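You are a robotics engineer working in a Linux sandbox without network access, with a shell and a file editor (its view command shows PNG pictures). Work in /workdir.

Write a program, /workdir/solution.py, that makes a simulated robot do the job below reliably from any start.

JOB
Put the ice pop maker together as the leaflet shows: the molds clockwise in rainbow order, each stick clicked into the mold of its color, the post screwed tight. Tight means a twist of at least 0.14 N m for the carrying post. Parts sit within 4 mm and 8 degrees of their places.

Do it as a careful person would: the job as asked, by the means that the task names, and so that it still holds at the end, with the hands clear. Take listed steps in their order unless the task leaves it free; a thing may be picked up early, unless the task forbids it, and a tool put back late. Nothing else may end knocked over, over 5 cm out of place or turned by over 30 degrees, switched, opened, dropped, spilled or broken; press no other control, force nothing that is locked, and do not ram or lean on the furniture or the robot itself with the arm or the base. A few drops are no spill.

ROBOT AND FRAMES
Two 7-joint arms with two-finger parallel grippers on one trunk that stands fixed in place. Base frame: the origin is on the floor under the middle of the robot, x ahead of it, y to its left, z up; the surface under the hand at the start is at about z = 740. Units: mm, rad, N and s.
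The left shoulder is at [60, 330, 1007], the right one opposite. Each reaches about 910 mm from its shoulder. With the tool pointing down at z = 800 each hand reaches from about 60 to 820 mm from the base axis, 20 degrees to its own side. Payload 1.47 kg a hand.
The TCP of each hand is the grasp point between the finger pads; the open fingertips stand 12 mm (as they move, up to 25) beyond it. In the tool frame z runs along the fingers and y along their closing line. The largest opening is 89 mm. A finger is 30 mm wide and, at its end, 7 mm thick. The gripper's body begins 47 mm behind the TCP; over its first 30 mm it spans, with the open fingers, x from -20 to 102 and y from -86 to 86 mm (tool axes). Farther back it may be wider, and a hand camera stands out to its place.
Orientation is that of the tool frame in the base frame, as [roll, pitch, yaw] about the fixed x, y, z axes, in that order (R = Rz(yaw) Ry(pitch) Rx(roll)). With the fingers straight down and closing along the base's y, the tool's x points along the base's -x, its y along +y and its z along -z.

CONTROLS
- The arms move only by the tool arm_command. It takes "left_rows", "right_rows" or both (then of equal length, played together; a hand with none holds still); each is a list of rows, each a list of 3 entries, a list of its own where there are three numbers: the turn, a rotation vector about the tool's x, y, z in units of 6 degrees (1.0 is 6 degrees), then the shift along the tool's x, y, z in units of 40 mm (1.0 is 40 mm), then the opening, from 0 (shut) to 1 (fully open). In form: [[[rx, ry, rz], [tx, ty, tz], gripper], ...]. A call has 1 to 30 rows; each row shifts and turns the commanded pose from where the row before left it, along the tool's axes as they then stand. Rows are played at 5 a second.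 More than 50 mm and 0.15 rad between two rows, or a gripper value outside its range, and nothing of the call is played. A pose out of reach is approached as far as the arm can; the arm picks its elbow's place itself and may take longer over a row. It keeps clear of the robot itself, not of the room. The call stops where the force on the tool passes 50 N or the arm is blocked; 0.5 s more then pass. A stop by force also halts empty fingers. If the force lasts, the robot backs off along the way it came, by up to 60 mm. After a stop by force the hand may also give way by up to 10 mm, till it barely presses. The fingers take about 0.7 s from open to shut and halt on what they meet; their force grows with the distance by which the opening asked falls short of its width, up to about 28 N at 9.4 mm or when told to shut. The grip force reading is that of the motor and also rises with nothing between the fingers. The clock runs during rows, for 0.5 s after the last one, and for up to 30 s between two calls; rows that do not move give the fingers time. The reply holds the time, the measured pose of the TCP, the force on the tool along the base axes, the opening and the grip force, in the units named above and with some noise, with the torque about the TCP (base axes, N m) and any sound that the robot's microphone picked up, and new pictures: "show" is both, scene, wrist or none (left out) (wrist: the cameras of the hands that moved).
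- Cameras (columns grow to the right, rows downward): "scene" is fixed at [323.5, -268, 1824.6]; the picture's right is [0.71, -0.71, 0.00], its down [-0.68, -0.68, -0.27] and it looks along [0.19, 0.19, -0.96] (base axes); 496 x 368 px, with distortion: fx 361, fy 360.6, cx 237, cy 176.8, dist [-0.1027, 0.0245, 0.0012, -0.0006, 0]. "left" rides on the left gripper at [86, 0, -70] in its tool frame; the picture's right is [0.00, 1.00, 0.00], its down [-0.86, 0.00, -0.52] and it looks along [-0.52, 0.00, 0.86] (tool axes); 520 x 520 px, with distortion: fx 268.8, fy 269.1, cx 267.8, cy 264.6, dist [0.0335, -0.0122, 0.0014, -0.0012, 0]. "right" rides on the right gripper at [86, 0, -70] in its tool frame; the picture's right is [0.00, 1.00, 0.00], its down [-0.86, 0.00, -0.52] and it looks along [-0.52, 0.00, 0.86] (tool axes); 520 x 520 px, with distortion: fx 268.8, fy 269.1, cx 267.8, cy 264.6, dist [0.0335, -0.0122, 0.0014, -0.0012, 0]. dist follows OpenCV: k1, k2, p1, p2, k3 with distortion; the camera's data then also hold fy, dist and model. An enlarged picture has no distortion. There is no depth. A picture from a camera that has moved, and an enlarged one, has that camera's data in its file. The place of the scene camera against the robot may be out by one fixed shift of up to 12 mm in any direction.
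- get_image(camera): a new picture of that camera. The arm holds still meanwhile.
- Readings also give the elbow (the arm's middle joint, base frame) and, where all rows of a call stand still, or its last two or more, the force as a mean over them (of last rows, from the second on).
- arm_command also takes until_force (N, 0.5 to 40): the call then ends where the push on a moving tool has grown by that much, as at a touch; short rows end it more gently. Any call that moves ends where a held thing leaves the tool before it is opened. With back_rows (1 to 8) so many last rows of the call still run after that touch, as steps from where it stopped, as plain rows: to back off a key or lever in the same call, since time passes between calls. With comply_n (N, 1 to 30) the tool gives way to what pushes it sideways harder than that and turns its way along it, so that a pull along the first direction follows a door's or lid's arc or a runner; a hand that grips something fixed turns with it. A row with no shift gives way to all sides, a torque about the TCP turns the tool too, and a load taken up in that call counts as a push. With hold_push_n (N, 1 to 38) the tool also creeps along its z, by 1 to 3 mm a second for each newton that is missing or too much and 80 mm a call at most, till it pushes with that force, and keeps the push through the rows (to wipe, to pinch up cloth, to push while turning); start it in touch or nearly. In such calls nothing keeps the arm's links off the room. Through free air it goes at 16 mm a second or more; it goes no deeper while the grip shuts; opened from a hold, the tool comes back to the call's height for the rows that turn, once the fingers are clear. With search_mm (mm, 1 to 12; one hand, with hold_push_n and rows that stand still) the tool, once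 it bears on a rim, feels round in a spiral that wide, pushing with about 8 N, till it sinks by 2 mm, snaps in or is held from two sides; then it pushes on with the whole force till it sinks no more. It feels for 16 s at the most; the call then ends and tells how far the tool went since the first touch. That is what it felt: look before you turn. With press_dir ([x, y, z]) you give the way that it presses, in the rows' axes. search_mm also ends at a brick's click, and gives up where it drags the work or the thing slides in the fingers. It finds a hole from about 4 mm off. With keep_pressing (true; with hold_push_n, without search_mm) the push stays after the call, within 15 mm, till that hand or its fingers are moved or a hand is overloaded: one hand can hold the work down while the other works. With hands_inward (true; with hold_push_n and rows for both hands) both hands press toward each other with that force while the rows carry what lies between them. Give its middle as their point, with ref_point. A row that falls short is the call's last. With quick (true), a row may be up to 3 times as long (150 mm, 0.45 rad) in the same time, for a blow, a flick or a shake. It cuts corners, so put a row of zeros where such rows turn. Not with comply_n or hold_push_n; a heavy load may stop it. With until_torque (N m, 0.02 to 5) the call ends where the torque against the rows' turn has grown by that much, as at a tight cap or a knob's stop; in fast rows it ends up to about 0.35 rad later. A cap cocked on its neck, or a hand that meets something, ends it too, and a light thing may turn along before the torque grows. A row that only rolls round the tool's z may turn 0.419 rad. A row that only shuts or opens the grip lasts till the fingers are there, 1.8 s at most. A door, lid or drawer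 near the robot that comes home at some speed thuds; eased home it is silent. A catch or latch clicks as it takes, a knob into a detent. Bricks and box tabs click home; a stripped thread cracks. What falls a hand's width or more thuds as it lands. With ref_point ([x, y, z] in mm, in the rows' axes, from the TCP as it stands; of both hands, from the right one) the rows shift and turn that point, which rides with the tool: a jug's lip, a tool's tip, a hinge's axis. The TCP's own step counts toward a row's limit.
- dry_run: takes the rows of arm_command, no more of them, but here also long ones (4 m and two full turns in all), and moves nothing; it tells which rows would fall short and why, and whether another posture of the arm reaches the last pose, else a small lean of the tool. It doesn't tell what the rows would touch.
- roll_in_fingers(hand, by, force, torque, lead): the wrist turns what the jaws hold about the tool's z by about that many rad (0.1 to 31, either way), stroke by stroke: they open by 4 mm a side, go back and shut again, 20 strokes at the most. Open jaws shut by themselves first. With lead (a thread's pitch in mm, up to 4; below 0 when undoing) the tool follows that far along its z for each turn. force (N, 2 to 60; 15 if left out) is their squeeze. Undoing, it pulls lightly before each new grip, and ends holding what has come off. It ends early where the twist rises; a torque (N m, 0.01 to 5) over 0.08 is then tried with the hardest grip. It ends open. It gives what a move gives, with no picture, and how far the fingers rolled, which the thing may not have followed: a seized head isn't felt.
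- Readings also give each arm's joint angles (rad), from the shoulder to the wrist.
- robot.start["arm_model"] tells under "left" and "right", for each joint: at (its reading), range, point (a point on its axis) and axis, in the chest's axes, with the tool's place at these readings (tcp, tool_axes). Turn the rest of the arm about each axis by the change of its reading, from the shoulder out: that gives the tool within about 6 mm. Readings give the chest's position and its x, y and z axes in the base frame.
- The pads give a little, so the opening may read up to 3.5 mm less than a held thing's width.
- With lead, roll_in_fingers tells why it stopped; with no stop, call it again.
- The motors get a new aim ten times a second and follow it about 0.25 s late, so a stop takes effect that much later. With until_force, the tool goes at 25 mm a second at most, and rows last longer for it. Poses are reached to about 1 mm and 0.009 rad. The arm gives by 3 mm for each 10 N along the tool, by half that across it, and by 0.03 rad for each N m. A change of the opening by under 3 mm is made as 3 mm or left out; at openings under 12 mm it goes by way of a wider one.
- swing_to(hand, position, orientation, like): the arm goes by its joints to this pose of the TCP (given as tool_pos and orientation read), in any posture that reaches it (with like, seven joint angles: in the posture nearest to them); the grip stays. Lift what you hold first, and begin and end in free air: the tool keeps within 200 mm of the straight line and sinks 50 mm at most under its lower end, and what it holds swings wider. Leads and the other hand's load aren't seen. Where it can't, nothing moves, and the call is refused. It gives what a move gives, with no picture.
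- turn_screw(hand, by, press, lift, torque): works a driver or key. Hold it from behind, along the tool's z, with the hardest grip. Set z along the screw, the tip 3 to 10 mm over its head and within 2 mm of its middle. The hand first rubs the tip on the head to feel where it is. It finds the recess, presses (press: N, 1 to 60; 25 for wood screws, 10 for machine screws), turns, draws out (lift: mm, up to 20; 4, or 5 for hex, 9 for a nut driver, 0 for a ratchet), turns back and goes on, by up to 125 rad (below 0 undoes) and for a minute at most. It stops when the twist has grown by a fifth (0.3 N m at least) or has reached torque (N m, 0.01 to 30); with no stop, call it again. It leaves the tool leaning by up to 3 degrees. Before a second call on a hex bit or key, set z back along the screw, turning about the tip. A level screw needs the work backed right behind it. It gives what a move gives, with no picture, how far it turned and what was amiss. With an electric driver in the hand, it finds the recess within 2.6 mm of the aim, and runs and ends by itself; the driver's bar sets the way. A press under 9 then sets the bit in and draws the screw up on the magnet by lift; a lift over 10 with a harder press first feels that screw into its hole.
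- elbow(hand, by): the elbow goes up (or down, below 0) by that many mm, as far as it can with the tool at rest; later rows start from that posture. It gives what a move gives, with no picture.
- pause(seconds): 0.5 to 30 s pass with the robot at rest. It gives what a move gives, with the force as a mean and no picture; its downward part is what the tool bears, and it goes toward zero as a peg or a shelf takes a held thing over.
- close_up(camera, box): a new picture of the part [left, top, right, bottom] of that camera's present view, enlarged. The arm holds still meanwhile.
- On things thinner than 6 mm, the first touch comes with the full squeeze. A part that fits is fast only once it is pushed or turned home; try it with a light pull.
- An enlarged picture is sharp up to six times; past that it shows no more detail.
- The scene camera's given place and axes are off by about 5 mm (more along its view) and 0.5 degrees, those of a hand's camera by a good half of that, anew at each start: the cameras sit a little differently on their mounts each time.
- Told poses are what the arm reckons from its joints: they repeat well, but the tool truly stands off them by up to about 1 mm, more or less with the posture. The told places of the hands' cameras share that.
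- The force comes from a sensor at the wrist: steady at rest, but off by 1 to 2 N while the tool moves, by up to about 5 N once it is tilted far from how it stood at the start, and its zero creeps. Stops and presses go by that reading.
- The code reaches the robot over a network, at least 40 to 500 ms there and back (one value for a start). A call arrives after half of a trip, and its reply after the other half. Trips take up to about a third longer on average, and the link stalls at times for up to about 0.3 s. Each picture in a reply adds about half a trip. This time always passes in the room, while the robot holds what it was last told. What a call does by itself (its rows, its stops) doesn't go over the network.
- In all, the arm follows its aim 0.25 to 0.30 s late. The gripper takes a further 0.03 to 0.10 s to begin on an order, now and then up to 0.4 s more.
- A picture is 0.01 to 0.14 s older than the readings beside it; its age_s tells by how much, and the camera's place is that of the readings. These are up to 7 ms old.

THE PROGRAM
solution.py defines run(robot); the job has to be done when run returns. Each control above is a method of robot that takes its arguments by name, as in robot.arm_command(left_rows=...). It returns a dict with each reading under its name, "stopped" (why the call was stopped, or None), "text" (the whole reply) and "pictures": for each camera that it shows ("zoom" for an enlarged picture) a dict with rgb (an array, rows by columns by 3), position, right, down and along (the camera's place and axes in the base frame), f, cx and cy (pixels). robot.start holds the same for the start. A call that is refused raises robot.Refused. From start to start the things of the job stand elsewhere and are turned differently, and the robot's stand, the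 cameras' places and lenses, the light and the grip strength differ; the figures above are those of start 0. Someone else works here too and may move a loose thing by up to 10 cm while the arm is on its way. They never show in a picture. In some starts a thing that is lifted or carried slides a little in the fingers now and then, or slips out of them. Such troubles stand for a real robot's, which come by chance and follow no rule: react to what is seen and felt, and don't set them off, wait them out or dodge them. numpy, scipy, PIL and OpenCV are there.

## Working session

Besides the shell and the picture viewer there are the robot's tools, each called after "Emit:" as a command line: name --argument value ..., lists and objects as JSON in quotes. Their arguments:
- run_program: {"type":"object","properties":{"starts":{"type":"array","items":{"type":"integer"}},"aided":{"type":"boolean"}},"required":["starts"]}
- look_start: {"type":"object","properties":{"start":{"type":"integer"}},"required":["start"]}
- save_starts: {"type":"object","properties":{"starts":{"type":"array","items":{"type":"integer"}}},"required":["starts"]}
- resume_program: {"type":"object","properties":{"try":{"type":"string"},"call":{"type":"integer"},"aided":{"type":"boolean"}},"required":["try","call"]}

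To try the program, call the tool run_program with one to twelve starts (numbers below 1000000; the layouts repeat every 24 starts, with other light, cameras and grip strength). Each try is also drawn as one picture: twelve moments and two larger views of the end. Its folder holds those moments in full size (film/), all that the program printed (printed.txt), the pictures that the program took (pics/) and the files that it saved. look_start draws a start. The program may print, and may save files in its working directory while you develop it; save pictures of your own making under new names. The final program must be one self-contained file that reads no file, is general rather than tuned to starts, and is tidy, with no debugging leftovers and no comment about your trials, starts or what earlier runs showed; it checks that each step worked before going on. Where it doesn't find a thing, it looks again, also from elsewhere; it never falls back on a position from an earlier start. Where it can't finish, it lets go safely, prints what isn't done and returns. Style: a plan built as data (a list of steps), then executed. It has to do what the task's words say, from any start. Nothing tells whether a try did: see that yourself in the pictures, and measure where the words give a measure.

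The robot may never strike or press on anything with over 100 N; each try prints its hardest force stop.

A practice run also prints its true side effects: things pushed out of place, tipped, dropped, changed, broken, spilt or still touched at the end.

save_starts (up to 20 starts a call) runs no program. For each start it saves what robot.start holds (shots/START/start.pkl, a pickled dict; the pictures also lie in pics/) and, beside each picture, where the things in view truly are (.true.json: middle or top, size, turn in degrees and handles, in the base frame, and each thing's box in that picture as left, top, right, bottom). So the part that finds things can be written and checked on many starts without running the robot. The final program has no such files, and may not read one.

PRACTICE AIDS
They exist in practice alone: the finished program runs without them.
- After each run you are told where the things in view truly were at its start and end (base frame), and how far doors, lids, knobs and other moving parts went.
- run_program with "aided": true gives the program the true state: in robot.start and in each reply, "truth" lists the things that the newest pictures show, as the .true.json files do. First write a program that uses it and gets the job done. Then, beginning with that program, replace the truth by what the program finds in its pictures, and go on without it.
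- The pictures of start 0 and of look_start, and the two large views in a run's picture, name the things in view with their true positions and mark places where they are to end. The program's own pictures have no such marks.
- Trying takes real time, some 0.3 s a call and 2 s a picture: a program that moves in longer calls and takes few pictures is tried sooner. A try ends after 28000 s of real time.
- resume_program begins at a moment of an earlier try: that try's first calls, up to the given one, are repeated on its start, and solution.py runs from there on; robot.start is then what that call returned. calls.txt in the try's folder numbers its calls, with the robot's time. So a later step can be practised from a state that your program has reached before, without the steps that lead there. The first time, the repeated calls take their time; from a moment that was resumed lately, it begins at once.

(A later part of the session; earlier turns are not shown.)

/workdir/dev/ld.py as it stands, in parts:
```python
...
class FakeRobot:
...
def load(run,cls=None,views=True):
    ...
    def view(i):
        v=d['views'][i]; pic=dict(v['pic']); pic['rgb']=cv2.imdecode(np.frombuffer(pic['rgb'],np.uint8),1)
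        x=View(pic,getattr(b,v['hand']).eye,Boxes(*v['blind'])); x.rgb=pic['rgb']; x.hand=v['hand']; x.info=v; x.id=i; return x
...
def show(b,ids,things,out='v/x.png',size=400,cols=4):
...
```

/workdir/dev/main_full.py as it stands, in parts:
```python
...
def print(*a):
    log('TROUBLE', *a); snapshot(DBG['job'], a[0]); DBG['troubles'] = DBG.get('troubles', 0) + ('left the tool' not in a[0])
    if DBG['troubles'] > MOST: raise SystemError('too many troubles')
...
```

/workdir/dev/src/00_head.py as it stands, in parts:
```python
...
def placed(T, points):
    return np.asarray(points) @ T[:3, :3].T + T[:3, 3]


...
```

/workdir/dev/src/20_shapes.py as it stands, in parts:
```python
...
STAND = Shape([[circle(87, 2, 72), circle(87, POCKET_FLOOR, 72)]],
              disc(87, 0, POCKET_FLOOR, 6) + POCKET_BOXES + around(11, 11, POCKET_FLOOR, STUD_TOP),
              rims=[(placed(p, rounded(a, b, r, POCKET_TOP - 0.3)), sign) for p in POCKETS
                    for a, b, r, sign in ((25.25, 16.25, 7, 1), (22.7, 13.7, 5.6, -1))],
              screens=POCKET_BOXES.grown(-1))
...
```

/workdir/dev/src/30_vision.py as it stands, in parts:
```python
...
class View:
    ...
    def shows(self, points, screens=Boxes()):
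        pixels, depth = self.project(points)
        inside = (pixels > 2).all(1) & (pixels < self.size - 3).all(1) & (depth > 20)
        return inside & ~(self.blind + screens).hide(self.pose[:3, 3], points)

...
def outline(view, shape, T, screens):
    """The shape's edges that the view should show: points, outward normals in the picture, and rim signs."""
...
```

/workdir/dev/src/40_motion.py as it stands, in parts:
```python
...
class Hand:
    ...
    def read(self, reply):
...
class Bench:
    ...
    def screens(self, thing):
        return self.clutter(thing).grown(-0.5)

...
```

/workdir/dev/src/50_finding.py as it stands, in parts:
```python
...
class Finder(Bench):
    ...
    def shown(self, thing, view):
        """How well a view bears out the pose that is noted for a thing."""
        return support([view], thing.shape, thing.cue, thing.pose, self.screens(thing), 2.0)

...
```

```bash
cd /workdir && cat dev/debug.py | head -120; cat dev/ld.py; cut -c1-220 runs/016_start8/log.txt | head -150
```

```text
# ================= development only
import pickle, time, traceback
np.set_printoptions(precision=1, suppress=True, linewidth=200)
DBG = dict(views=[], truth={}, t=0.0, events=[], n=0)
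DBG['log'] = []
def log(*a): DBG['log'].append(' '.join(str(x) for x in ('[%4.0f #%d]' % (DBG['t'], DBG['n']),) + a))
_call = Bench.call
def call(self, control, **a):
    DBG['n'] += 1
    try: r = _call(self, control, **a)
    except self.robot.Refused as e:
        log('REFUSED', control, str(e)[:200]); raise
    DBG['t'] = r.get('time', DBG['t'])
    if r.get('truth'):
        DBG['now'] = {t['name']: t for t in r['truth']}; DBG['truth'].update(DBG['now'])
    if r.get('pictures'): DBG['pic'] = list(r['pictures'].values())[0]
    if r.get('stopped'): log('stopped', control, r['stopped'].replace('the force on the tool changed by as much as was asked; the commanded pose now lies on the row\'s line, as far along as the tool got', 'touch'))
    DBG['reply'] = r
    return r
Bench.call = call
_look = Bench.look
def look(self, hand, focus=None):
    v = _look(self, hand, focus); v.id = len(DBG['views'])
    pic = dict(DBG['pic']); pic['rgb'] = cv2.imencode('.jpg', np.asarray(pic['rgb']), [cv2.IMWRITE_JPEG_QUALITY, 97, cv2.IMWRITE_JPEG_SAMPLING_FACTOR, cv2.IMWRITE_JPEG_SAMPLING_FACTOR_444])[1].tobytes()
    DBG['views'].append(dict(hand=hand.name, pic=pic, blind=(v.blind.poses, v.blind.halves), truth=DBG.get('now'), call=DBG['n'], tool=hand.pose,
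                             things={t.name: t.pose for t in [self.stand] + self.parts}))
    return v
Bench.look = look
def tname(t): return {'stand': 'ice pop stand', 'post': 'carrying post'}.get(t.name, t.name)
def terr(t, T=None):
    T = t.pose if T is None else T
    r = DBG['truth'].get(tname(t))
    if r is None or T is None: return '-'
    c = T[:3, 3] + (T[:3, 2] * 17 if t.name == 'stand' else 0)
    return 'err %s tilt %.0f/%d' % (c - r['centre'], np.degrees(np.arccos(np.clip(T[2, 2], -1, 1))), r['tilt'])
def state(b):
    B = lambda x: (x.poses, x.halves)
    return dict(things={t.name: t.pose for t in [b.stand] + b.parts}, eyes={h.name: (h.eye.mount, h.eye.white) for h in b.hands},
                boxes={k: B(getattr(b, k)) for k in ('walls', 'plates', 'troughs', 'leaflet', 'cloth')},
                start={k: v for k, v in b.robot.start.items() if k != 'pictures'})
def dump(b):
    pickle.dump(dict(state(b), views=DBG['views'], truth=DBG['truth'], events=DBG['events']), open('data.pkl', 'wb'))
def desc(g): return 'w%.0f play%.0f cost%.1f z%.0f lean%.0f' % (g.width, g.play, g.cost, (g.tool @ shift(z=tip_reach(g.width) - 10))[2, 3], np.degrees(np.arccos(np.clip(-g.tool[2, 2], -1, 1))))
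def delta(A, B):
    D = inv(A) @ B
    return '%s %s' % (D[:3, 3], np.degrees(Rot.from_matrix(D[:3, :3]).as_rotvec()))
def wrap(cls, name, after, before=None):
    f = getattr(cls, name)
    def g(self, *a, **k):
        pre = before(self, *a, **k) if before else None
        r = f(self, *a, **k)
        after(self, r, pre, *a, **k)
        return r
    setattr(cls, name, g)
wrap(Finder, 'locate', lambda s, r, pre, p: log('located', p.name, terr(p), ['%d:%.2f' % (v.id, s.shown(p, v)) for v in r]))
wrap(Planner, 'choose_pick', lambda s, r, pre, p: log('pick', p.name, r[0].name, desc(r[1]), 'tilt %.0f' % np.degrees(np.arccos(-(p.pose @ r[1].tool)[2, 2]))))
wrap(Finder, 'measure_grip', lambda s, r, pre, h, V: log('grip', h.name, [v.id for v in V], 'gap', h.gap, 'score %s %.2f' % ('' if r else 'FAIL', support(V, h.held.shape, h.held.cue, h.held.pose, s.screens(h.held))), 'moved', delta(inv(pre) @ shift(z=0), inv(h.grip)), terr(h.held)), lambda s, h, V: h.grip)
wrap(Finder, 'follow_stand', lambda s, r, pre, V: log('stand', r, [v.id for v in V], delta(pre, s.stand.pose), terr(s.stand)), lambda s, V: s.stand.pose)
wrap(Job, 'pass_on', lambda *a: None, lambda s, h, g, H: log('pass', h.name, desc(g), H[:3, 3]))
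def _cs(s, r, pre, p, V):
    place = s.stand.pose @ p.seat
    T = refine(V, p.shape, p.cue, place, s.screens(p), (6, 4, 2, 1.5), (1, 1, 4, 0.03, 0.03, 0.001) if p is s.post else (2, 2, 3, 0.04, 0.04, 0.1))
    log('seat', p.name, r, [v.id for v in V], '%.2f' % support(V, p.shape, p.cue, T, s.screens(p)), delta(place, T), terr(p, place))
wrap(Finder, 'check_seat', _cs)
wrap(Job, 'slide_stand', lambda s, r, pre, h, hd, g, m: r and log('slid', h.name, hd.name, desc(g), delta(pre, s.stand.pose)), lambda s, *a: s.stand.pose)
wrap(Job, 'lower', lambda s, r, pre, h, *a: log('lowered', '%.1f' % r, h.force))
wrap(Job, 'feel_way_in', lambda s, r, pre, h, *a: log('FELT', '%.1f' % r, h.force, delta(pre, h.pose), DBG['reply']['text'][:200].split('\n')[0]), lambda s, h, *a: h.pose)
wrap(Finder, 'place_for', lambda s, r, pre, p, V: p in s.sticks and log('mold at', delta(s.stand.pose @ p.seat, r), terr(s.molds[s.sticks.index(p)], r @ inv(STICK_IN_MOLD))))
wrap(Job, 'watchers', lambda s, r, pre, h: len(r) < 2 and log('NO WATCHER'))
wrap(Job, 'put_down', lambda *a: None, lambda s, h: log('PUT DOWN', h.held.name))
wrap(Job, 'take', lambda *a: None, lambda s, h, t, g: log('hold', h.name, desc(g), (t.pose @ g.tool)[:3, 2]) if t is s.stand else None)
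def snapshot(b, why):
    DBG['events'].append(dict(why=str(why), call=DBG['n'], things={t.name: (t.pose, t.seated) for t in [b.stand] + b.parts},
                              hands={h.name: dict(joints=h.joints, gap=h.gap, pose=h.pose, grip=h.grip, width=h.width, held=h.held and h.held.name) for h in b.hands}))
_go = Bench.go
def go(self, hand, T):
    DBG['goal'] = (hand.name, T)
    try: _go(self, hand, T)
    except Trouble as e:
        if 'no clear way' in str(e): snapshot(self, 'go'); DBG['events'][-1]['goal'] = (hand.name, T)
        raise
Bench.go = go
import pickle,sys,time,glob
for f in sorted(glob.glob('dev/src/*.py')): exec(compile(open(f).read(),f,'exec'))
np.set_printoptions(precision=1,suppress=True,linewidth=170)
src=open('dev/vt.py').read(); exec(src[src.index('def draw'):src.index('def loadv')]); exec(src[src.index('def crop'):src.index('def calibrated')])
class FakeRobot:
    class Refused(Exception): pass
    def __init__(s,start): s.start=start
def load(run,cls=None,views=True):
    d=pickle.load(open(glob.glob(f'runs/{run}/data.pkl')[-1],'rb'))
    b=(cls or globals().get('Job',Finder))(FakeRobot(d['start']))
    for h in b.hands: h.eye.mount,h.eye.white=d['eyes'][h.name]
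    for k,v in d['boxes'].items(): setattr(b,k,Boxes(*v))
    b.by={t.name:t for t in [b.stand]+b.parts}
    for k,T in d['things'].items(): b.by[k].pose=T
    b.d=d; b.truth=d['truth']
    def view(i):
        v=d['views'][i]; pic=dict(v['pic']); pic['rgb']=cv2.imdecode(np.frombuffer(pic['rgb'],np.uint8),1)
        x=View(pic,getattr(b,v['hand']).eye,Boxes(*v['blind'])); x.rgb=pic['rgb']; x.hand=v['hand']; x.info=v; x.id=i; return x
    b.view=view
    return b
def tname(t): return {'stand': 'ice pop stand', 'post': 'carrying post'}.get(t.name, t.name)
def terr(b,t,T=None):
    T=t.pose if T is None else T
    if T is None: return None
    return T[:3,3]+(T[:3,2]*17 if t.name=='stand' else 0)-b.truth[tname(t)]['centre']
def restore(b,k):
    e=b.d['events'][k]
    for n,(T,s) in e['things'].items(): b.by[n].pose,b.by[n].seated=T,s
    for h in b.hands:
        for a,v in e['hands'][h.name].items(): setattr(h,a,b.by[v] if a=='held' and v else v)
    return e
def desc(g): return 'w%.0f play%.0f cost%.1f z%.0f lean%.0f'%(g.width,g.play,g.cost,(g.tool@shift(z=tip_reach(g.width)-10))[2,3],np.degrees(np.arccos(np.clip(-g.tool[2,2],-1,1))))
def why(b,p,h=None,n=12):
    h=h or b.nearer_hand(p)
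    tilts=np.arccos(-(p.pose@tools_of(GRIPS[p.shape]))[:,0,2,2].clip(-1,1))
    G=[(g.but(0,3.5),t) for g,t in zip(GRIPS[p.shape],tilts) if t<1.05]
    gs=[g for g,_ in G]; T=p.pose@tools_of(gs)
    names={t.name:t.boxes for t in [b.stand]+b.parts if t is not p and t.pose is not None}; names.update(leaf=b.leaflet,walls=b.walls,troughs=b.troughs,arm=h.other.resting_boxes())
    ok=b.reachable(h,np.hstack([T,T@WAY_IN[-1],WAY_UP[-1]@T]),b.clutter(p)+b.table+b.walls)
    fl=clearance(gs,T,b.table+b.plates,False)
    gaps={k:clearance(gs,T@WAY_IN,v) for k,v in names.items()}; up=clearance(gs,WAY_UP@T,b.clutter(p),False)
    worst=np.min([fl,up]+list(gaps.values()),axis=0)-20*~ok
    for i in np.argsort(-worst)[:n]:
        print(desc(gs[i]),'tilt%.0f floor %.1f up %.1f'%(np.degrees(G[i][1]),fl[i],up[i]),ok[i],T[i,0,:3,2],{k:round(float(v[i]),1) for k,v in gaps.items() if v[i]<6})
def show(b,ids,things,out='v/x.png',size=400,cols=4):
    ims=[]
    for i in ids:
        v=b.view(i); im=cv2.resize(v.smooth.clip(0,255).astype(np.uint8),None,fx=2,fy=2,interpolation=cv2.INTER_CUBIC)
        for t in things:
            T=v.info['things'][t.name] if not isinstance(t,tuple) else t[1]; t=t[0] if isinstance(t,tuple) else t
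            if T is None: continue
            for px in v.project(outline(v,t.shape,T,Boxes())[0])[0]: cv2.circle(im,tuple(np.round(px*2+0.5).astype(int).tolist()),1,(255,0,255),-1)
        im=cv2.resize(im,(size,size),interpolation=cv2.INTER_AREA); cv2.putText(im,str(i),(4,16),0,0.55,(255,255,255),2); ims.append(im)
    while len(ims)%min(cols,len(ims)): ims.append(ims[0]*0)
    c=min(cols,len(ims)); cv2.imwrite(out,np.vstack([np.hstack(ims[k:k+c]) for k in range(0,len(ims),c)])[...,::-1])
def tile(ims,out='v/x.png',cols=3):
    while len(ims)%min(cols,len(ims)): ims.append(ims[0]*0)
    c=min(cols,len(ims)); cv2.imwrite(out,np.vstack([np.hstack(ims[k:k+c]) for k in range(0,len(ims),c)])[...,::-1])
def zoomed(v,t,T,size=400,cue=False,screens=Boxes(),pad=25,more=()):
    px=v.project(placed(T,t.shape.points))[0]; c=(px.min(0)+px.max(0))/2; s=size/(np.ptp(px,axis=0).max()+2*pad)
    M=np.array([[s,0,size/2-s*c[0]],[0,s,size/2-s*c[1]]])
    src=np.dstack([v.cue(t.cue)*255]*3) if cue else v.smooth*(1.0 if v.smooth.mean()>90 else 1.4)
    im=cv2.warpAffine(src.clip(0,255).astype(np.uint8),M,(size,size),flags=cv2.INTER_CUBIC)
    for U,col in [(T,(255,0,255))]+[(U,(0,255,255)) for U in more]:
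        for p in v.project(outline(v,t.shape,U,screens)[0])[0]: cv2.circle(im,tuple(np.round(M@np.r_[p,1]).astype(int).tolist()),1,col,-1)
    cv2.putText(im,str(v.id),(4,16),0,0.55,(255,255,255),2); return im
[  34 #18] find_stand ['0.59 [635.6  -8.7]']
[  60 #30] find_stand ['0.57 [633.9 -10. ]']
[  84 #41] find_stand ['0.78 [636.1  -8.6]']
[  84 #41] find_table (np.float64(1096.0), np.float64(-596.0))
[  84 #41] find_boards ['0.68 [ 690.5 -257.1]', '0.55 [689.  257.6]']
[  84 #41] find_leaflet ['0.60 [869.9 -67.4]']
[  84 #41] survey post [ 1.3 -0.  -1. ] tilt 85/84; red mold [ 0.8  0.  -1.5] tilt 0/0; orange mold [-0.1  0.4 -1.1] tilt 88/88; yellow mold [ 0.7  0.4 -1.3] tilt 0/0; green mold [ 0.1  0.5 -0.2] tilt 88/88; blue mold [1
[ 119 #45] located post err [ 1.  -0.6 -0.3] tilt 84/84 ['18:0.83', '19:0.73']
[ 123 #48] stand True [20] [0.1 0.  0. ] [ 0.  -0.  -0.2] err [ 0.4 -0.5  0. ] tilt 0/0
[ 127 #49] hold left w50 play7 cost0.2 z27 lean0 [-0.  0. -1.]
[ 149 #62] stand True [23] [-0.3 -1.3 -0. ] [-0.  0.  0.] err [-0.2 -0.   0. ] tilt 0/0
[ 149 #62] slid left stand w50 play7 cost0.2 z27 lean0 [ 17.7 -86.   -0. ] [ 0.  -0.  -0.1]
[ 149 #62] pick post left w14 play7 cost1.9 z23 lean80 tilt 6
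[ 166 #69] pass left w32 play6 cost0.9 z60 lean0 [505.   38.9 847.6]
[ 175 #75] grip left [26, 27] gap 13.6 score  0.44 moved [ 0.2  1.6 -0.3] [ 2.1  0.1 -0.1] err [-0.2 -0.7 -1.4] tilt 58/60
[ 187 #83] grip right [28, 29] gap 31.6 score  0.64 moved [ 0.2 -1.2 -0.1] [-1.9 -0.1 -0. ] err [ 0.3  0.1 -0.7] tilt 60/60
[ 196 #87] stand True [30] [ 0.4  0.8 -0. ] [ 0.  0. -0.] err [ 0.6 -0.5  0. ] tilt 0/0
[ 196 #87] hold left w50 play7 cost1.3 z27 lean36 [-0.2 -0.5 -0.8]
[ 200 #90] TROUBLE screw the post tight: the stand is not where it was
[ 207 #94] stand False [32] [-0.  0.  0.] [-0. -0. -0.] err [-52.4 -28.5   0. ] tilt 0/0
[ 207 #95] find_stand ['0.87 [602.3   4.6]']
[ 211 #97] stand True [33, 34] [-0.   0.2  0. ] [ 0. -0. -0.] err [ 0.4 -0.4  0. ] tilt 0/0
[ 211 #97] hold left w50 play7 cost0.2 z27 lean0 [ 0. -0. -1.]
[ 237 #110] stand True [37] [ 1.4 -2.  -0. ] [-0.  -0.  -0.4] err [-0.3  0.  -0. ] tilt 0/0
[ 237 #110] slid left stand w50 play7 cost0.2 z27 lean0 [ 130.8 -125.7   -0. ] [-0.   0.  -0.3]
[ 238 #112] stand True [38] [0.3 0.8 0. ] [ 0.  -0.   0.1] err [ 0.5 -0.3  0. ] tilt 0/0
[ 238 #112] hold left w50 play7 cost1.3 z27 lean36 [ 0.5  0.3 -0.8]
[ 238 #112] TROUBLE screw the post tight: there is no clear way for the left hand
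[ 244 #113] PUT DOWN post
[ 266 #126] located post err [-0.4 -0.9 -0.6] tilt 86/87 ['41:0.79', '42:0.76']
[ 269 #128] stand True [43] [-0.3 -0.4  0. ] [ 0.  -0.  -0.1] err [0.1 0.  0. ] tilt 0/0
[ 269 #128] pick post right w14 play7 cost1.0 z0 lean90 tilt 4
[ 284 #135] pass right w32 play6 cost0.3 z60 lean0 [584.  -20.  850.4]
[ 292 #141] grip right [46, 47] gap 13.6 score  0.53 moved [0.3 0.2 0.7] [-0.7  0.4 -0.1] err [ 0.4 -0.6  0.3] tilt 51/51
[ 304 #149] grip left [48, 49] gap 31.3 score  0.71 moved [-0.   0.2  0.3] [ 0.1 -0.4 -0.1] err [-0.1 -0.2  0.7] tilt 51/51
[ 314 #153] stand True [50] [-0.1  0.3  0. ] [ 0. -0. -0.] err [0.5 0.1 0. ] tilt 0/0
[ 314 #153] hold right w50 play7 cost1.7 z27 lean42 [-0.2  0.6 -0.7]
[ 324 #159] TROUBLE screw the post tight: the stand is not where it was
[ 329 #163] stand True [53] [ 0.1 -0.5  0. ] [ 0.  -0.  -0.1] err [-0.  0.  0.] tilt 0/0
[ 331 #165] stand True [54] [0.2 0.  0. ] [ 0.  -0.   0.1] err [-0.  -0.2  0. ] tilt 0/0
[ 331 #165] hold right w50 play7 cost1.7 z27 lean42 [-0.2  0.6 -0.7]
[ 341 #171] TROUBLE screw the post tight: the stand is not where it was
[ 343 #172] PUT DOWN post
[ 378 #191] located post err [ 0.1  1.  -0.6] tilt 86/87 ['62:0.81', '63:0.69']
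[ 383 #195] stand True [64] [ 0.3 -0.   0. ] [ 0.  -0.  -0.1] err [-0.1 -0.5  0. ] tilt 0/0
[ 383 #195] pick post left w14 play7 cost1.0 z0 lean90 tilt 4
[ 400 #203] pass left w32 play6 cost0.3 z60 lean0 [584.4  19.9 850.6]
[ 409 #208] grip left [67, 68] gap 13.6 score  0.56 moved [0.2 0.4 0.4] [-1.2  0.2 -0. ] err [ 0.  -0.3 -0.5] tilt 52/52
[ 422 #216] grip right [69, 70] gap 31.6 score  0.61 moved [ 0.1 -0.1  0.1] [-0.1 -0.  -0. ] err [-0.3 -0.1 -0.4] tilt 52/52
[ 434 #220] stand True [71] [-0.   0.8  0. ] [ 0.  -0.   0.2] err [ 0.7 -0.5  0. ] tilt 0/0
[ 434 #220] hold left w50 play7 cost1.3 z27 lean36 [ 0.5  0.3 -0.8]
[ 444 #226] TROUBLE screw the post tight: the stand is not where it was
[ 490 #232] stand True [74] [-0.2 -0.5  0. ] [ 0. -0.  0.] err [ 0.2 -0.3  0. ] tilt 0/0
[ 493 #235] stand True [75] [0.1 0.1 0. ] [ 0. -0. -0.] err [ 0.3 -0.4  0. ] tilt 0/0
[ 493 #235] hold left w50 play7 cost1.3 z27 lean36 [ 0.5  0.3 -0.8]
[ 493 #235] TROUBLE screw the post tight: there is no clear way for the left hand
[ 498 #236] PUT DOWN post
[ 518 #245] located red mold err [0.4 0.1 0.5] tilt 0/0 ['76:0.79', '77:0.74']
[ 524 #249] stand True [78] [-0.6  0.1  0. ] [ 0.  -0.  -0.2] err [0.5 0.2 0. ] tilt 0/0
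[ 524 #249] pick red mold left w46 play4 cost3.7 z30 lean0 tilt 0
[ 553 #263] grip left [82, 83] gap 45.6 score  0.72 moved [-0.4  0.9 -1.7] [ 0.3  0.2 -0.2] err [0.5 0.1 0. ] tilt 0/0
[ 553 #263] stand True [82, 83] [-0.2 -0.4  0. ] [-0.  -0.  -0.1] err [0.1 0.4 0. ] tilt 0/0
[ 562 #266] stopped arm_command stopped in row 6 (left hand): touch
[ 562 #266] lowered -0.1 [0.1 0.2 0.5]
[ 566 #271] stand True [84, 85] [0.  0.1 0. ] [-0.  -0.   0.1] err [0.2 0.4 0. ] tilt 0/0
[ 566 #271] seat red mold True [84, 85] 0.80 [ 0.6  0.4 -0.5] [-0.5 -0.  -0.4] err [-1.   0.2  0. ] tilt 0/0
[ 577 #277] located orange mold err [0.6 0.1 0.4] tilt 88/88 ['86:0.84', '87:0.86']
[ 577 #277] pick orange mold left w43 play7 cost1.0 z-8 lean90 tilt 2
[ 593 #284] pass left w46 play6 cost1.0 z29 lean0 [505.    6.3 862.1]
[ 599 #289] grip left [90, 91] gap 43.5 score  0.75 moved [-0.6 -0.9 -0.2] [-0.  -0.1  0.1] err [-0.1 -0.2 -0.7] tilt 45/46
[ 611 #297] grip right [92, 93] gap 45.6 score  0.75 moved [-0.5 -0.4  0.2] [0.5 0.5 0.3] err [-0.  -0.7 -0.2] tilt 46/46
[ 621 #304] grip right [95, 96] gap 45.6 score  0.70 moved [ 0.8 -0.8 -0.1] [-0.8 -0.5 -0.4] err [ 0.6 -0.9  0.5] tilt 1/0
[ 621 #304] stand True [95, 96] [0.6 1.  0. ] [-0.  -0.  -0.2] err [ 1.2 -0.3  0. ] tilt 0/0
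[ 630 #307] stopped arm_command stopped in row 6 (right hand): touch
[ 630 #307] lowered 0.2 [-0.9  0.2  0.4]
[ 634 #312] stand True [97, 98] [-1.2 -0.5  0. ] [-0.  -0.  -0.1] err [ 0.7 -0.   0. ] tilt 0/0
[ 634 #312] seat orange mold True [97, 98] 0.78 [-0.4 -0.5 -0.4] [ 0.3  0.4 -0.2] err [ 0.7 -1.4  0. ] tilt 0/0
[ 643 #317] located yellow mold err [ 0.6  0.1 -1.3] tilt 0/0 ['99:0.77', '100:0.78']
[ 643 #317] pick yellow mold left w46 play7 cost0.0 z30 lean0 tilt 0
[ 681 #332] grip left [104, 105] gap 45.6 score  0.75 moved [ 0.3 -0.3  0.5] [-0.3  0.2 -0.6] err [-0.2 -0.  -0.1] tilt 0/0
[ 681 #332] stand True [104, 105] [-0.  -0.7  0. ] [-0. -0.  0.] err [0. 0. 0.] tilt 0/0
[ 691 #335] stopped arm_command stopped in row 7 (left hand): touch
[ 691 #335] lowered -0.2 [-0.5  0.8  0.5]
[ 695 #340] stand True [106, 107] [ 0.1 -0.  -0. ] [-0.  -0.   0.1] err [-0. -0.  0.] tilt 0/0
[ 695 #340] seat yellow mold True [106, 107] 0.82 [-0.5  0.1 -0.5] [ 0.5 -0.2  0.2] err [-1.1  0.9  0. ] tilt 0/0
[ 708 #346] located green mold err [ 0.4 -0.5  0.8] tilt 88/88 ['108:0.75', '109:0.87']
[ 708 #346] pick green mold left w43 play7 cost1.0 z-8 lean90 tilt 2
[ 720 #353] pass left w46 play6 cost1.0 z29 lean0 [505.    6.3 862.1]
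[ 720 #354] REFUSED swing_to it found no way there; nothing moved
[ 732 #360] grip left [112, 113] gap 43.2 score  0.71 moved [-0.3 -1.4  0.7] [ 0.1  0.1 -0.1] err [-0.4  0.1  0. ] tilt 45/46
[ 743 #368] grip right [114, 115] gap 45.6 score  0.74 moved [-0.3 -0.9  0.2] [-0.3  0.1 -0. ] err [-0.6 -0.6 -0.9] tilt 45/46
[ 761 #376] grip right [117, 118] gap 45.6 score  0.74 moved [ 0.1  1.5 -0.5] [ 1.4  0.2 -0.2] err [ 0.9 -0.2 -0.6] tilt 1/0
[ 761 #376] stand True [117, 118] [-0.3  0.2  0. ] [-0.  0.  0.] err [0.2 0.3 0. ] tilt 0/0
[ 770 #379] stopped arm_command stopped in row 6 (right hand): touch
[ 770 #379] lowered -0.4 [ 0.5 -0.4 -0.2]
[ 774 #384] stand True [119, 120] [ 0.2 -0.2  0. ] [-0.  -0.  -0.1] err [0.  0.1 0. ] tilt 0/0
[ 774 #384] seat green mold True [119, 120] 0.82 [-0.2  1.  -0.1] [ 0.2 -0.3  0.6] err [ 1.  -0.8  0. ] tilt 0/0
[ 789 #391] located blue mold err [-1.7  1.5  4.9] tilt 74/75 ['121:0.76', '122:0.55']
[ 789 #391] pick blue mold left w43 play7 cost5.7 z-8 lean90 tilt 35
[ 807 #399] TROUBLE put the blue mold in its pocket: the left hand missed the blue mold
[ 818 #408] located blue mold err [-0.5 -0.1  0.7] tilt 83/83 ['127:0.70', '128:0.66']
[ 824 #411] stand True [129] [-0.2  0.7 -0. ] [ 0. -0. -0.] err [0.8 0.3 0. ] tilt 0/0
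[ 824 #411] pick blue mold left w42 play7 cost2.0 z-27 lean95 tilt 12
[ 840 #419] pass left w46 play6 cost1.0 z29 lean0 [505.   -0.5 869.2]
[ 849 #424] grip left [132, 133] gap 42.2 score  0.76 moved [-0.7 -2.1  1. ] [-0.2 -0.4  0.2] err [-0.6 -0.1 -0.2] tilt 48/48
[ 860 #432] grip right [134, 135] gap 45.6 score  0.75 moved [ 0.2 -0.7  0.2] [ 0.3 -0.   0.5] err [-0.2 -0.4 -0.8] tilt 48/48
[ 866 #434] stopped swing_to stopped (right hand): the held thing left the tool; the commanded pose is now the measured one
[ 866 #434] TROUBLE put the blue mold in its pocket: the right arm was stopped: stopped (right hand): the held thing left the tool; the commanded pose is now the measured one
[ 877 #443] located blue mold err [ 0.4 -0.8 -0.6] tilt 56/56 ['138:0.75', '139:0.83']
[ 879 #445] stand True [140] [-0.1 -1.1 -0. ] [-0.  0. -0.] err [-0.3  0.4  0. ] tilt 0/0
[ 879 #445] hold right w50 play7 cost2.4 z27 lean42 [-0.2  0.6 -0.7]
[ 895 #452] TROUBLE put the blue mold in its pocket: the stand is not where it was
[ 895 #452] GAVE UP
[ 895 #452] END 4 cpu 168 MB 294
```

View /workdir/runs/016_start8/film.png

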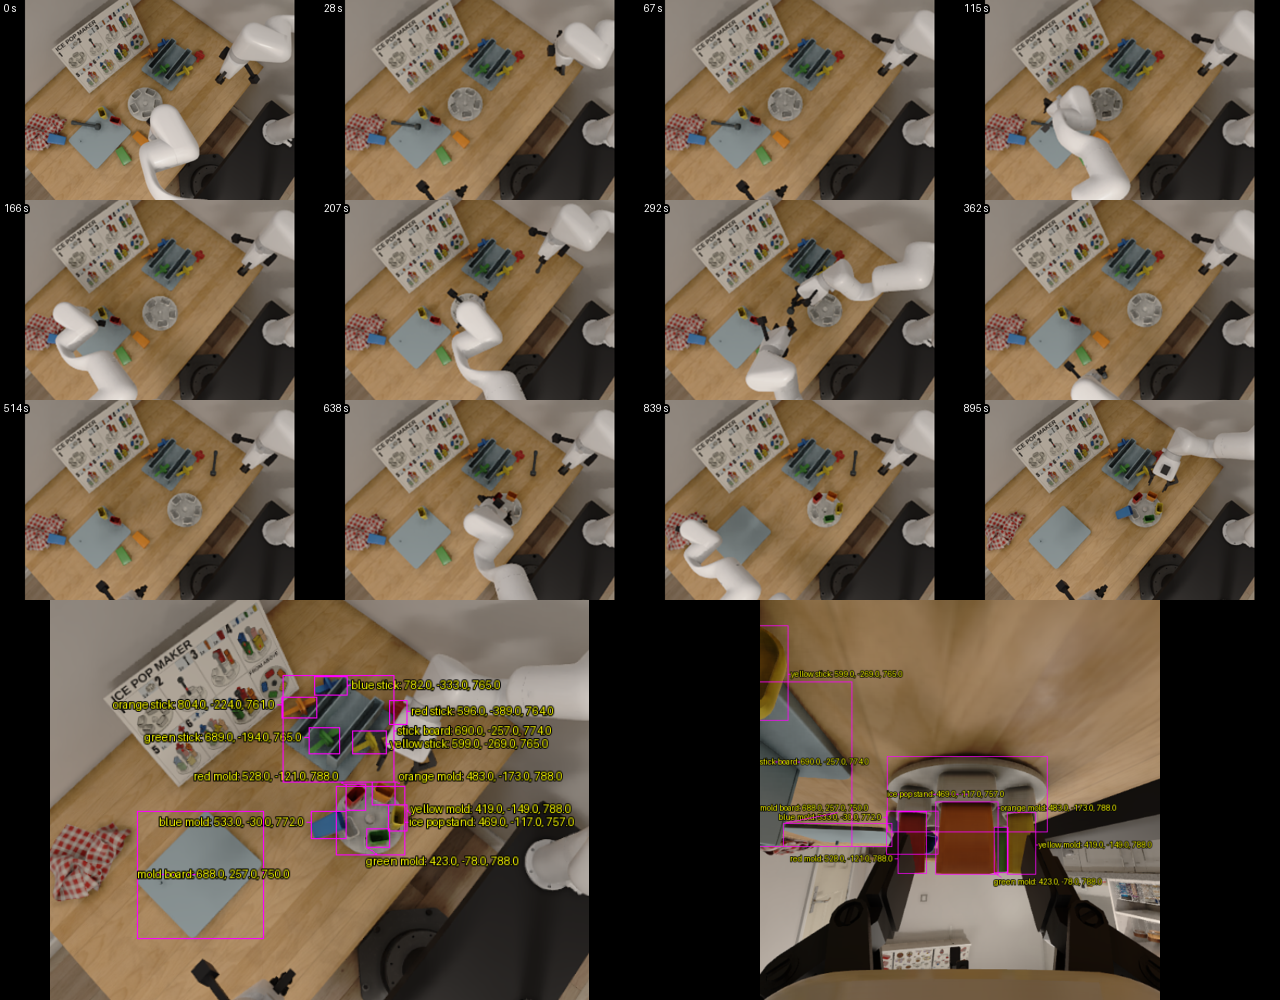

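```bash
cd /workdir && cat > dev/t6.py <<'E'
exec(open('dev/ld.py').read())
b=load('016_start8')
ids=[31,51,52,55,56,72,73,142]
for i in ids:
    v=b.view(i)
    for n,T in v.info['things'].items(): b.by[n].pose=T
    print(i,v.info['call'],v.hand,'shown %.2f'%b.shown(b.stand,v), v.shows(placed(b.stand.pose,STAND.points),b.screens(b.stand)).mean(), len(outline(v,STAND,b.stand.pose,b.screens(b.stand))[0]))
show(b,ids,[b.stand])
E
python3 dev/t6.py; cat dev/gofail.py; python3 dev/gofail.py 016_start8 | head -30
```

```text
31 90 left shown 0.13 1.0 359
51 156 right shown 0.58 1.0 361
52 158 right shown 0.11 0.8611111111111112 72
55 168 right shown 0.58 1.0 363
56 170 right shown 0.10 0.8541666666666666 73
72 223 left shown 0.61 1.0 359
73 225 left shown 0.19 0.8055555555555556 75
142 451 right shown 0.11 0.6111111111111112 72
exec(open('dev/ld.py').read())
import os
def parts_room(b,h,q):
    tool,links=h.tool_boxes().at(h.chain.forward(q)[0]),h.chain.links(q)
    names={t.name:t.boxes for t in [b.stand]+b.parts if t is not h.held and t.pose is not None}
    names.update(leaf=b.leaflet,walls=b.walls,troughs=b.troughs,table=b.table,cloth=b.cloth)
    out={}
    for k,v in names.items():
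        for n,x in(('t',tool),('l',links)):
            g=x.gap(v).min()
            if g<18: out[n+':'+k]=round(g)
    for n,x,m in(('t',tool,15),('l',links,30)):
        g=x.gap(h.other.arm_boxes(),70).min()-m
        if g<18: out[n+':arm']=round(g)
    return out
for d in sorted(glob.glob(f'runs/{sys.argv[1]}*')):
    b=load(os.path.basename(d))
    for k,e in enumerate(b.d['events']):
        if e['why']=='go':
            restore(b,k); h=getattr(b,e['goal'][0]); T=e['goal'][1]; q,ok=h.chain.inverse(T)
            L=[l for l in open(d+'/log.txt') if 'REFUSED' in l and abs(int(l.split('#')[1].split(']')[0])-e['call'])<5]
            print(d[-7:],e['call'],h.name,h.held and h.held.name,'from',h.pose[:3,3],parts_room(b,h,h.joints),'to',T[:3,3],ok,parts_room(b,h,q),'other',h.other.pose[:3,3],'refused',len(L))
_start8 112 left None from [ 446.8 -118.2  975.8] {} to [ 376.2 -177.   834. ] [ True] {} other [ 469.8 -330.4 1010. ] refused 0
_start8 235 left None from [552.4 -37.8 941.6] {} to [ 376.1 -177.1  834. ] [ True] {} other [ 470.2 -330.1 1009.9] refused 0
```

View /workdir/v/x.png

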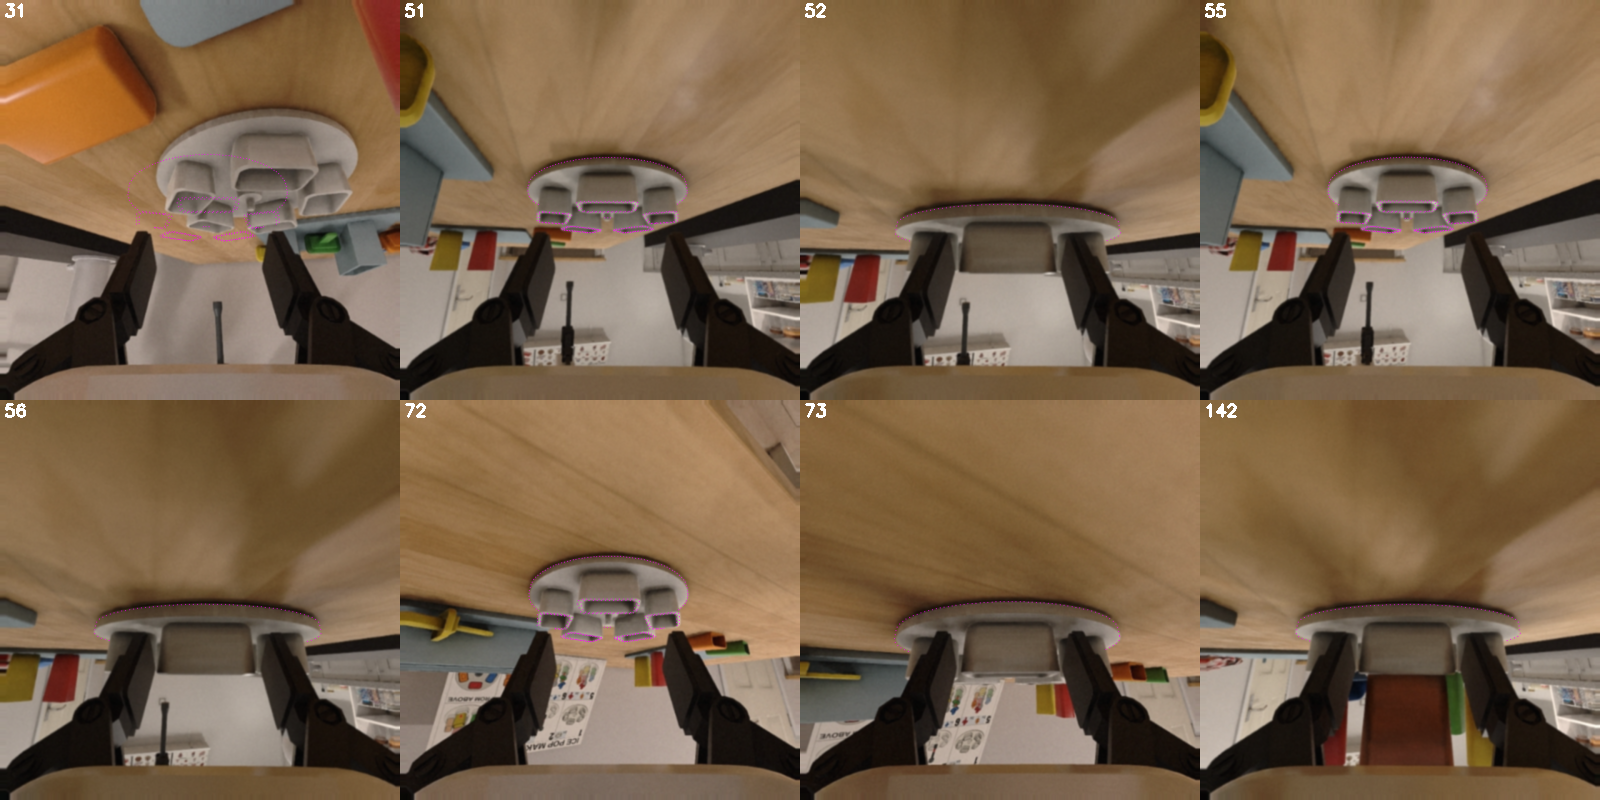

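```bash
cd /workdir && grep -n -E "blue|TROUBLE" runs/016_start5/log.txt | cut -c1-200 | grep -v survey; echo; sed -n '/#59[0-9]\]/,$p' runs/016_start9/log.txt | cut -c1-200
```

```text
66:[ 572 #275] TROUBLE put the blue mold in its pocket: the blue mold is not seen clearly
67:[ 592 #293] located blue mold err [1.8 0.1 5.6] tilt 86/88 ['96:0.81', '99:0.53', '101:0.68']
69:[ 596 #296] TROUBLE put the blue mold in its pocket: there is no way to take the blue mold
70:[ 614 #310] located blue mold err [ 0.2 -0.9  1.5] tilt 88/88 ['105:0.62', '108:0.63', '110:0.64']
72:[ 616 #312] pick blue mold left w42 play7 cost2.7 z-28 lean100 tilt 12
81:[ 678 #348] seat blue mold True [121, 122] 0.78 [-0.8  1.   2.4] [ 0.5 -0.1  0.6] err [ 0.4  0.7 -0.8] tilt 0/0
131:[ 984 #524] located blue stick err [0.2 0.2 0.9] tilt 90/90 ['171:0.81', '172:0.86']
132:[ 984 #524] pick blue stick right w12 play7 cost7.3 z6 lean90 tilt 5
146:[1087 #574] TROUBLE click the blue stick into its mold: the blue stick caught on a rim
154:[1135 #591] TROUBLE click the blue stick into its mold: the blue stick caught on a rim
155:[1143 #595] PUT DOWN blue stick
156:[1180 #614] located blue stick err [ 0.1  0.8 -1. ] tilt 106/106 ['195:0.75', '196:0.73']
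158:[1185 #617] pick blue stick right w14 play7 cost0.0 z-22 lean105 tilt 1
169:[1257 #658] seat blue stick True [207, 208] 0.73 [-0.2 -0.6  0.8] [ 0.  -0.5  1.6] err [-0.  -0.2 -1.3] tilt 0/0
177:[1267 #664] seat blue stick True [209, 210] 0.79 [-0.2  0.2  1.7] [-0.3  0.   0.5] err [ 0.3 -0.4 -1.3] tilt 0/0

[1083 #591] stand True [169] [-0.4 -0.4 -0. ] [-0.  -0.   0.1] err [-1.1  0.5 -0.3] tilt 0/0
[1083 #591] seat post False [168, 169] 0.50 [0.  0.2 5.3] [-0.2 -0.1 -0. ] err [-1.3 -0.  -6.3] tilt 0/0
[1083 #591] seat red stick True [168, 169] 0.78 [0.6 1.3 1.2] [-0.   0.3  1.3] err [-2.2 -0.2 -0.5] tilt 0/0
[1083 #591] seat orange stick True [168, 169] 0.69 [-0.3 -0.2  0.1] [-0.7 -0.5 -2.5] err [-0.9 -0.5 -1. ] tilt 0/0
[1083 #591] seat yellow stick True [168, 169] 0.56 [-1.  -0.5 -0.1] [0.2 0.  0.4] err [-1.6 -0.3 -1.2] tilt 0/0
[1083 #591] seat green stick True [168, 169] 0.69 [ 1.2 -1.   0.6] [-0.3  0.2  0.4] err [-1.2 -1.7 -0.9] tilt 0/0
[1083 #591] seat blue stick True [168, 169] 0.82 [ 0.3 -0.3  2. ] [-0.6  0.8 -0.5] err [-1.3 -0.2 -1.5] tilt 0/0
[1088 #594] stand True [170] [ 0.   0.5 -0. ] [-0.  -0.  -0.1] err [-0.7  0.7 -0.3] tilt 0/0
[1088 #594] hold left w50 play7 cost2.4 z27 lean42 [-0.6 -0.4 -0.7]
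[1110 #606] TROUBLE screw the post tight: the post is not where it was
[1121 #613] stand True [175] [ 0.1 -0.2 -0. ] [-0. -0. -0.] err [-0.7 -0.4 -0.3] tilt 0/0
[1128 #617] stand True [176] [-0.1  0.4 -0. ] [-0.  -0.  -0.1] err [-0.4 -0.1 -0.3] tilt 0/0
[1128 #617] hold left w50 play7 cost2.4 z27 lean42 [-0.6 -0.4 -0.7]
[1270 #646] stopped roll_in_fingers the twist at the wrist rose to the torque asked for
[1278 #652] stand True [181] [-0.4 -0.   0. ] [-0. -0.  0.] err [-0.4 -0.  -0.7] tilt 1/0
[1278 #652] seat post False [181] 0.18 [-0.1  0.   0.2] [-0.  -0.1 -0. ] err [-0.9 -0.9 -0.7] tilt 1/0
[1281 #655] stand True [182] [ 0.2 -0.6  0. ] [-0.  0.  0.] err [-0.8 -0.5 -0.7] tilt 1/0
[1287 #659] stand True [183] [-0.2 -0.2 -0. ] [-0.  -0.   0.2] err [-1.  -0.5 -0.7] tilt 1/0
[1287 #659] seat post True [182, 183] 0.48 [-0.3  0.8  0.4] [-0.4 -0.4 -0. ] err [-1.6 -1.3 -0.7] tilt 1/0
[1292 #662] stand True [184] [ 0.5  0.4 -0. ] [-0.  -0.  -0.1] err [-0.4 -0.7 -0.7] tilt 1/0
[1297 #665] stand True [185] [-0.6 -0.4 -0. ] [-0.  -0.   0.3] err [-1.  -0.4 -0.7] tilt 1/0
[1297 #665] seat post True [184, 185] 0.50 [ 0.2  0.2 -0.4] [-0.6 -0.4 -0. ] err [-1.6 -1.2 -0.7] tilt 1/0
[1297 #665] seat red stick True [184, 185] 0.88 [0.9 2.3 2.8] [-0.4  0.1  0.8] err [-2.5 -0.1 -0.5] tilt 1/0
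[1297 #665] seat orange stick True [184, 185] 0.76 [ 0.   0.6 -0.1] [-0.5 -1.1 -2.5] err [-1.  -0.4 -1.3] tilt 1/0
[1297 #665] seat yellow stick True [184, 185] 0.62 [-1.1 -0.1 -0.6] [-0.   0.4  0.1] err [-1.7 -1.5 -2. ] tilt 1/0
[1297 #665] seat green stick True [184, 185] 0.74 [ 0.7  0.1 -0.5] [ 0.4  0.9 -1.3] err [-1.4 -2.  -1.6] tilt 1/0
[1297 #665] seat blue stick True [184, 185] 0.84 [ 0.8 -0.2  1.5] [ 0.1  1.1 -1. ] err [-1.7 -0.4 -1.7] tilt 1/0
[1300 #666] END 11 cpu 125 MB 304
```

```bash
cd /workdir && sed -n '7,24p' runs/016_start6/log.txt | cut -c1-180; echo; sed -n '7,18p' runs/016_start7/log.txt | cut -c1-180; echo; sed -n '1,14p' runs/016_start12/log.txt | cut -c1-180; echo; grep -B8 -A6 TROUBLE runs/016_start10/log.txt | cut -c1-180
```

```text
[  80 #39] survey post [-0.5  0.2 -0.6] tilt 91/92; red mold [ 0.6  0.5 -0.7] tilt 0/0; orange mold [ 0.7  0.3 -0.9] tilt 0/0; yellow mold [ 0.6  0.3 -0.9] tilt 0/0; green mold [ 0
[ 115 #44] located post err [-0.4 -0.2 -1. ] tilt 92/92 ['18:0.61', '20:0.69']
[ 120 #47] stand True [21] [-0.7 -0.1  0. ] [ 0.  -0.   0.2] err [-0.2  1.  -0. ] tilt 0/0
[ 124 #48] hold left w50 play7 cost0.2 z27 lean0 [ 0.  0. -1.]
[ 145 #61] stand True [24] [-0.9 -0.7 -0. ] [-0. -0. -0.] err [-0.6  1.  -0. ] tilt 0/0
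[ 145 #61] slid left stand w50 play7 cost0.2 z27 lean0 [ -5.3 -38.1  -0. ] [-0. -0. -0.]
[ 145 #61] pick post left w14 play7 cost2.6 z22 lean90 tilt 5
[ 160 #68] pass left w32 play6 cost0.3 z60 lean0 [588.2  26.9 842.7]
[ 172 #74] grip left [27, 28] gap 13.6 score  0.63 moved [ 1.2 -1.6  0.4] [-0.2 -0.2 -0.1] err [-0.4  0.4 -0. ] tilt 51/51
[ 184 #82] grip right [29, 30] gap 31.6 score  0.76 moved [-0.2  0.  -0.5] [-0.4 -0.1  0.4] err [-0.   0.1  0. ] tilt 51/51
[ 194 #86] stand True [31] [0.6 0.4 0. ] [ 0.  0. -0.] err [-0.2  0.5 -0. ] tilt 0/0
[ 194 #86] hold left w50 play7 cost1.3 z27 lean36 [ 0.4  0.4 -0.8]
[ 206 #92] TROUBLE screw the post tight: the stand is not where it was
[ 212 #96] stand True [34] [-0.1  0.1  0. ] [0. 0. 0.] err [-0.   0.6 -0. ] tilt 0/0
[ 215 #98] stand True [35] [-0.1  0.2 -0. ] [0. 0. 0.] err [ 0.1  0.7 -0. ] tilt 0/0
[ 215 #98] hold left w50 play7 cost1.3 z27 lean36 [ 0.4  0.4 -0.8]
[ 225 #104] TROUBLE screw the post tight: the stand is not where it was
[ 228 #105] PUT DOWN post

[  76 #40] survey post [ 1.8 -3.6 -0.7] tilt 85/84; red mold [ 1.3 -4.1  1.5] tilt 78/78; orange mold [-1.9 -3.3  3.2] tilt 88/88; yellow mold [-1.8 -1.2  1.3] tilt 88/88; green mo
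[ 111 #45] located post err [ 0.3 -2.2  0.6] tilt 84/84 ['18:0.49', '20:0.78']
[ 114 #47] stand True [21] [ 0.8 -0.2  0. ] [0. 0. 0.] err [-1.7 -1.3  0. ] tilt 0/0
[ 114 #47] hold left w50 play7 cost0.2 z27 lean0 [ 0.  0. -1.]
[ 137 #60] stand True [24] [-0.3 -2.4 -0. ] [-0.   0.  -0.7] err [-3.3 -0.6  0. ] tilt 0/0
[ 137 #60] slid left stand w50 play7 cost0.2 z27 lean0 [-0.4 -1.7 -0. ] [-0.  -0.  19.5]
[ 137 #60] pick post left w14 play7 cost1.1 z23 lean80 tilt 6
[ 149 #64] stopped arm_command stopped in row 12 (left hand): touch
[ 150 #65] TROUBLE screw the post tight: the left hand touched something on its way
[ 159 #72] located post err [-0.9 -1.4 -0.1] tilt 86/84 ['26:0.45', '28:0.77']
[ 162 #74] stand True [29] [ 0.5  2.  -0. ] [0.  0.  0.2] err [-1.2 -0.8  0. ] tilt 0/0
[ 162 #74] pick post left w14 play7 cost1.5 z22 lean90 tilt 4

[  33 #19] find_stand ['0.41 [583.5  42.8]']
[  54 #30] find_stand ['0.41 [585.7  49.2]']
[  79 #41] find_stand ['0.59 [583.7  45. ]']
[  79 #41] find_table (np.float64(1048.0), np.float64(-548.0))
[  79 #41] find_boards ['0.63 [ 638.6 -202.5]', '0.38 [638.8 309.7]']
[  79 #41] find_leaflet ['0.42 [806.1  79.4]']
[  79 #41] survey post ; red mold [-0.1  0.9  1.7] tilt 88/88; orange mold [-0.6 -0.5  1.2] tilt 0/0; yellow mold [-0.3  0.4  0.3] tilt 0/0; green mold [-0.7  0.4  0.9] tilt 0/0; b
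[ 162 #74] TROUBLE screw the post tight: the post is not to be seen
[ 180 #85] located post err [-0.1  1.2 -0.3] tilt 86/88 ['37:0.78', '38:0.71']
[ 182 #87] stand True [39] [ 0.5 -0.  -0. ] [0. 0. 0.] err [-0.3  0.6  0. ] tilt 0/0
[ 182 #87] hold left w50 play7 cost0.2 z27 lean0 [ 0.  0. -1.]
[ 201 #100] stand True [42] [ 0.  -0.8  0. ] [ 0.  -0.  -0.2] err [-0.2  0.7  0. ] tilt 0/0
[ 201 #100] slid left stand w50 play7 cost0.2 z27 lean0 [ 41.2 -61.4   0. ] [ 0.  -0.  -0.1]
[ 201 #100] pick post left w14 play7 cost1.0 z-0 lean90 tilt 4

[ 447 #182] stopped arm_command stopped in row 6 (right hand): touch
[ 447 #182] lowered 0.8 [0.4 0.4 0.5]
[ 452 #187] stand True [57, 58] [-0.1 -0.1  0. ] [-0.   0.  -0.2] err [-0.6 -1.  -0.4] tilt 0/0
[ 452 #187] seat orange mold True [57, 58] 0.81 [-1.4  0.5  0.6] [0. 0. 0.] err [-2.2 -0.6 -0.6] tilt 0/0
[ 462 #192] located yellow mold err [ 0.1 -0.3 -0.3] tilt 0/0 ['59:0.79', '60:0.75']
[ 462 #192] pick yellow mold left w46 play7 cost0.0 z30 lean5 tilt 5
[ 488 #205] grip left [64, 65] gap 45.2 score  0.81 moved [0.2 0.1 6.8] [-0.7 -0.2  0.1] err [-0.2 -0.4  0.6] tilt 1/0
[ 488 #205] stand True [64, 65] [-0.6  1.3  0. ] [-0. -0.  0.] err [ 0.5 -0.1 -0.4] tilt 0/0
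[ 488 #205] TROUBLE put the yellow mold in its pocket: the yellow mold has slid in the fingers
[ 500 #210] stand True [66] [-0.2 -1.6  0. ] [-0. -0.  0.] err [-1.  -0.2 -0.4] tilt 0/0
[ 500 #210] pass left w43 play7 cost0.0 z-6 lean175 [505.6  -8.4 999.2]
[ 512 #217] grip left [67, 68] gap 45.2 score  0.65 moved [-0.3  0.8  0.5] [ 0.8  0.5 -0.2] err [-0.   0.3 -0.3] tilt 85/86
[ 525 #225] grip right [69, 70] gap 43.2 score  0.68 moved [ 0.  -0.4  1.2] [-0.6 -0.1  0.2] err [-0.2  1.6  0.2] tilt 86/86
[ 529 #226] pass right w46 play6 cost1.6 z34 lean0 [440.1 -13.1 879.3]
[ 536 #231] grip right [71, 72] gap 43.2 score  0.73 moved [-0.3 -1.1  0.3] [ 0.5 -0.  -0.2] err [-0.9  1.5  1.5] tilt 87/87
```

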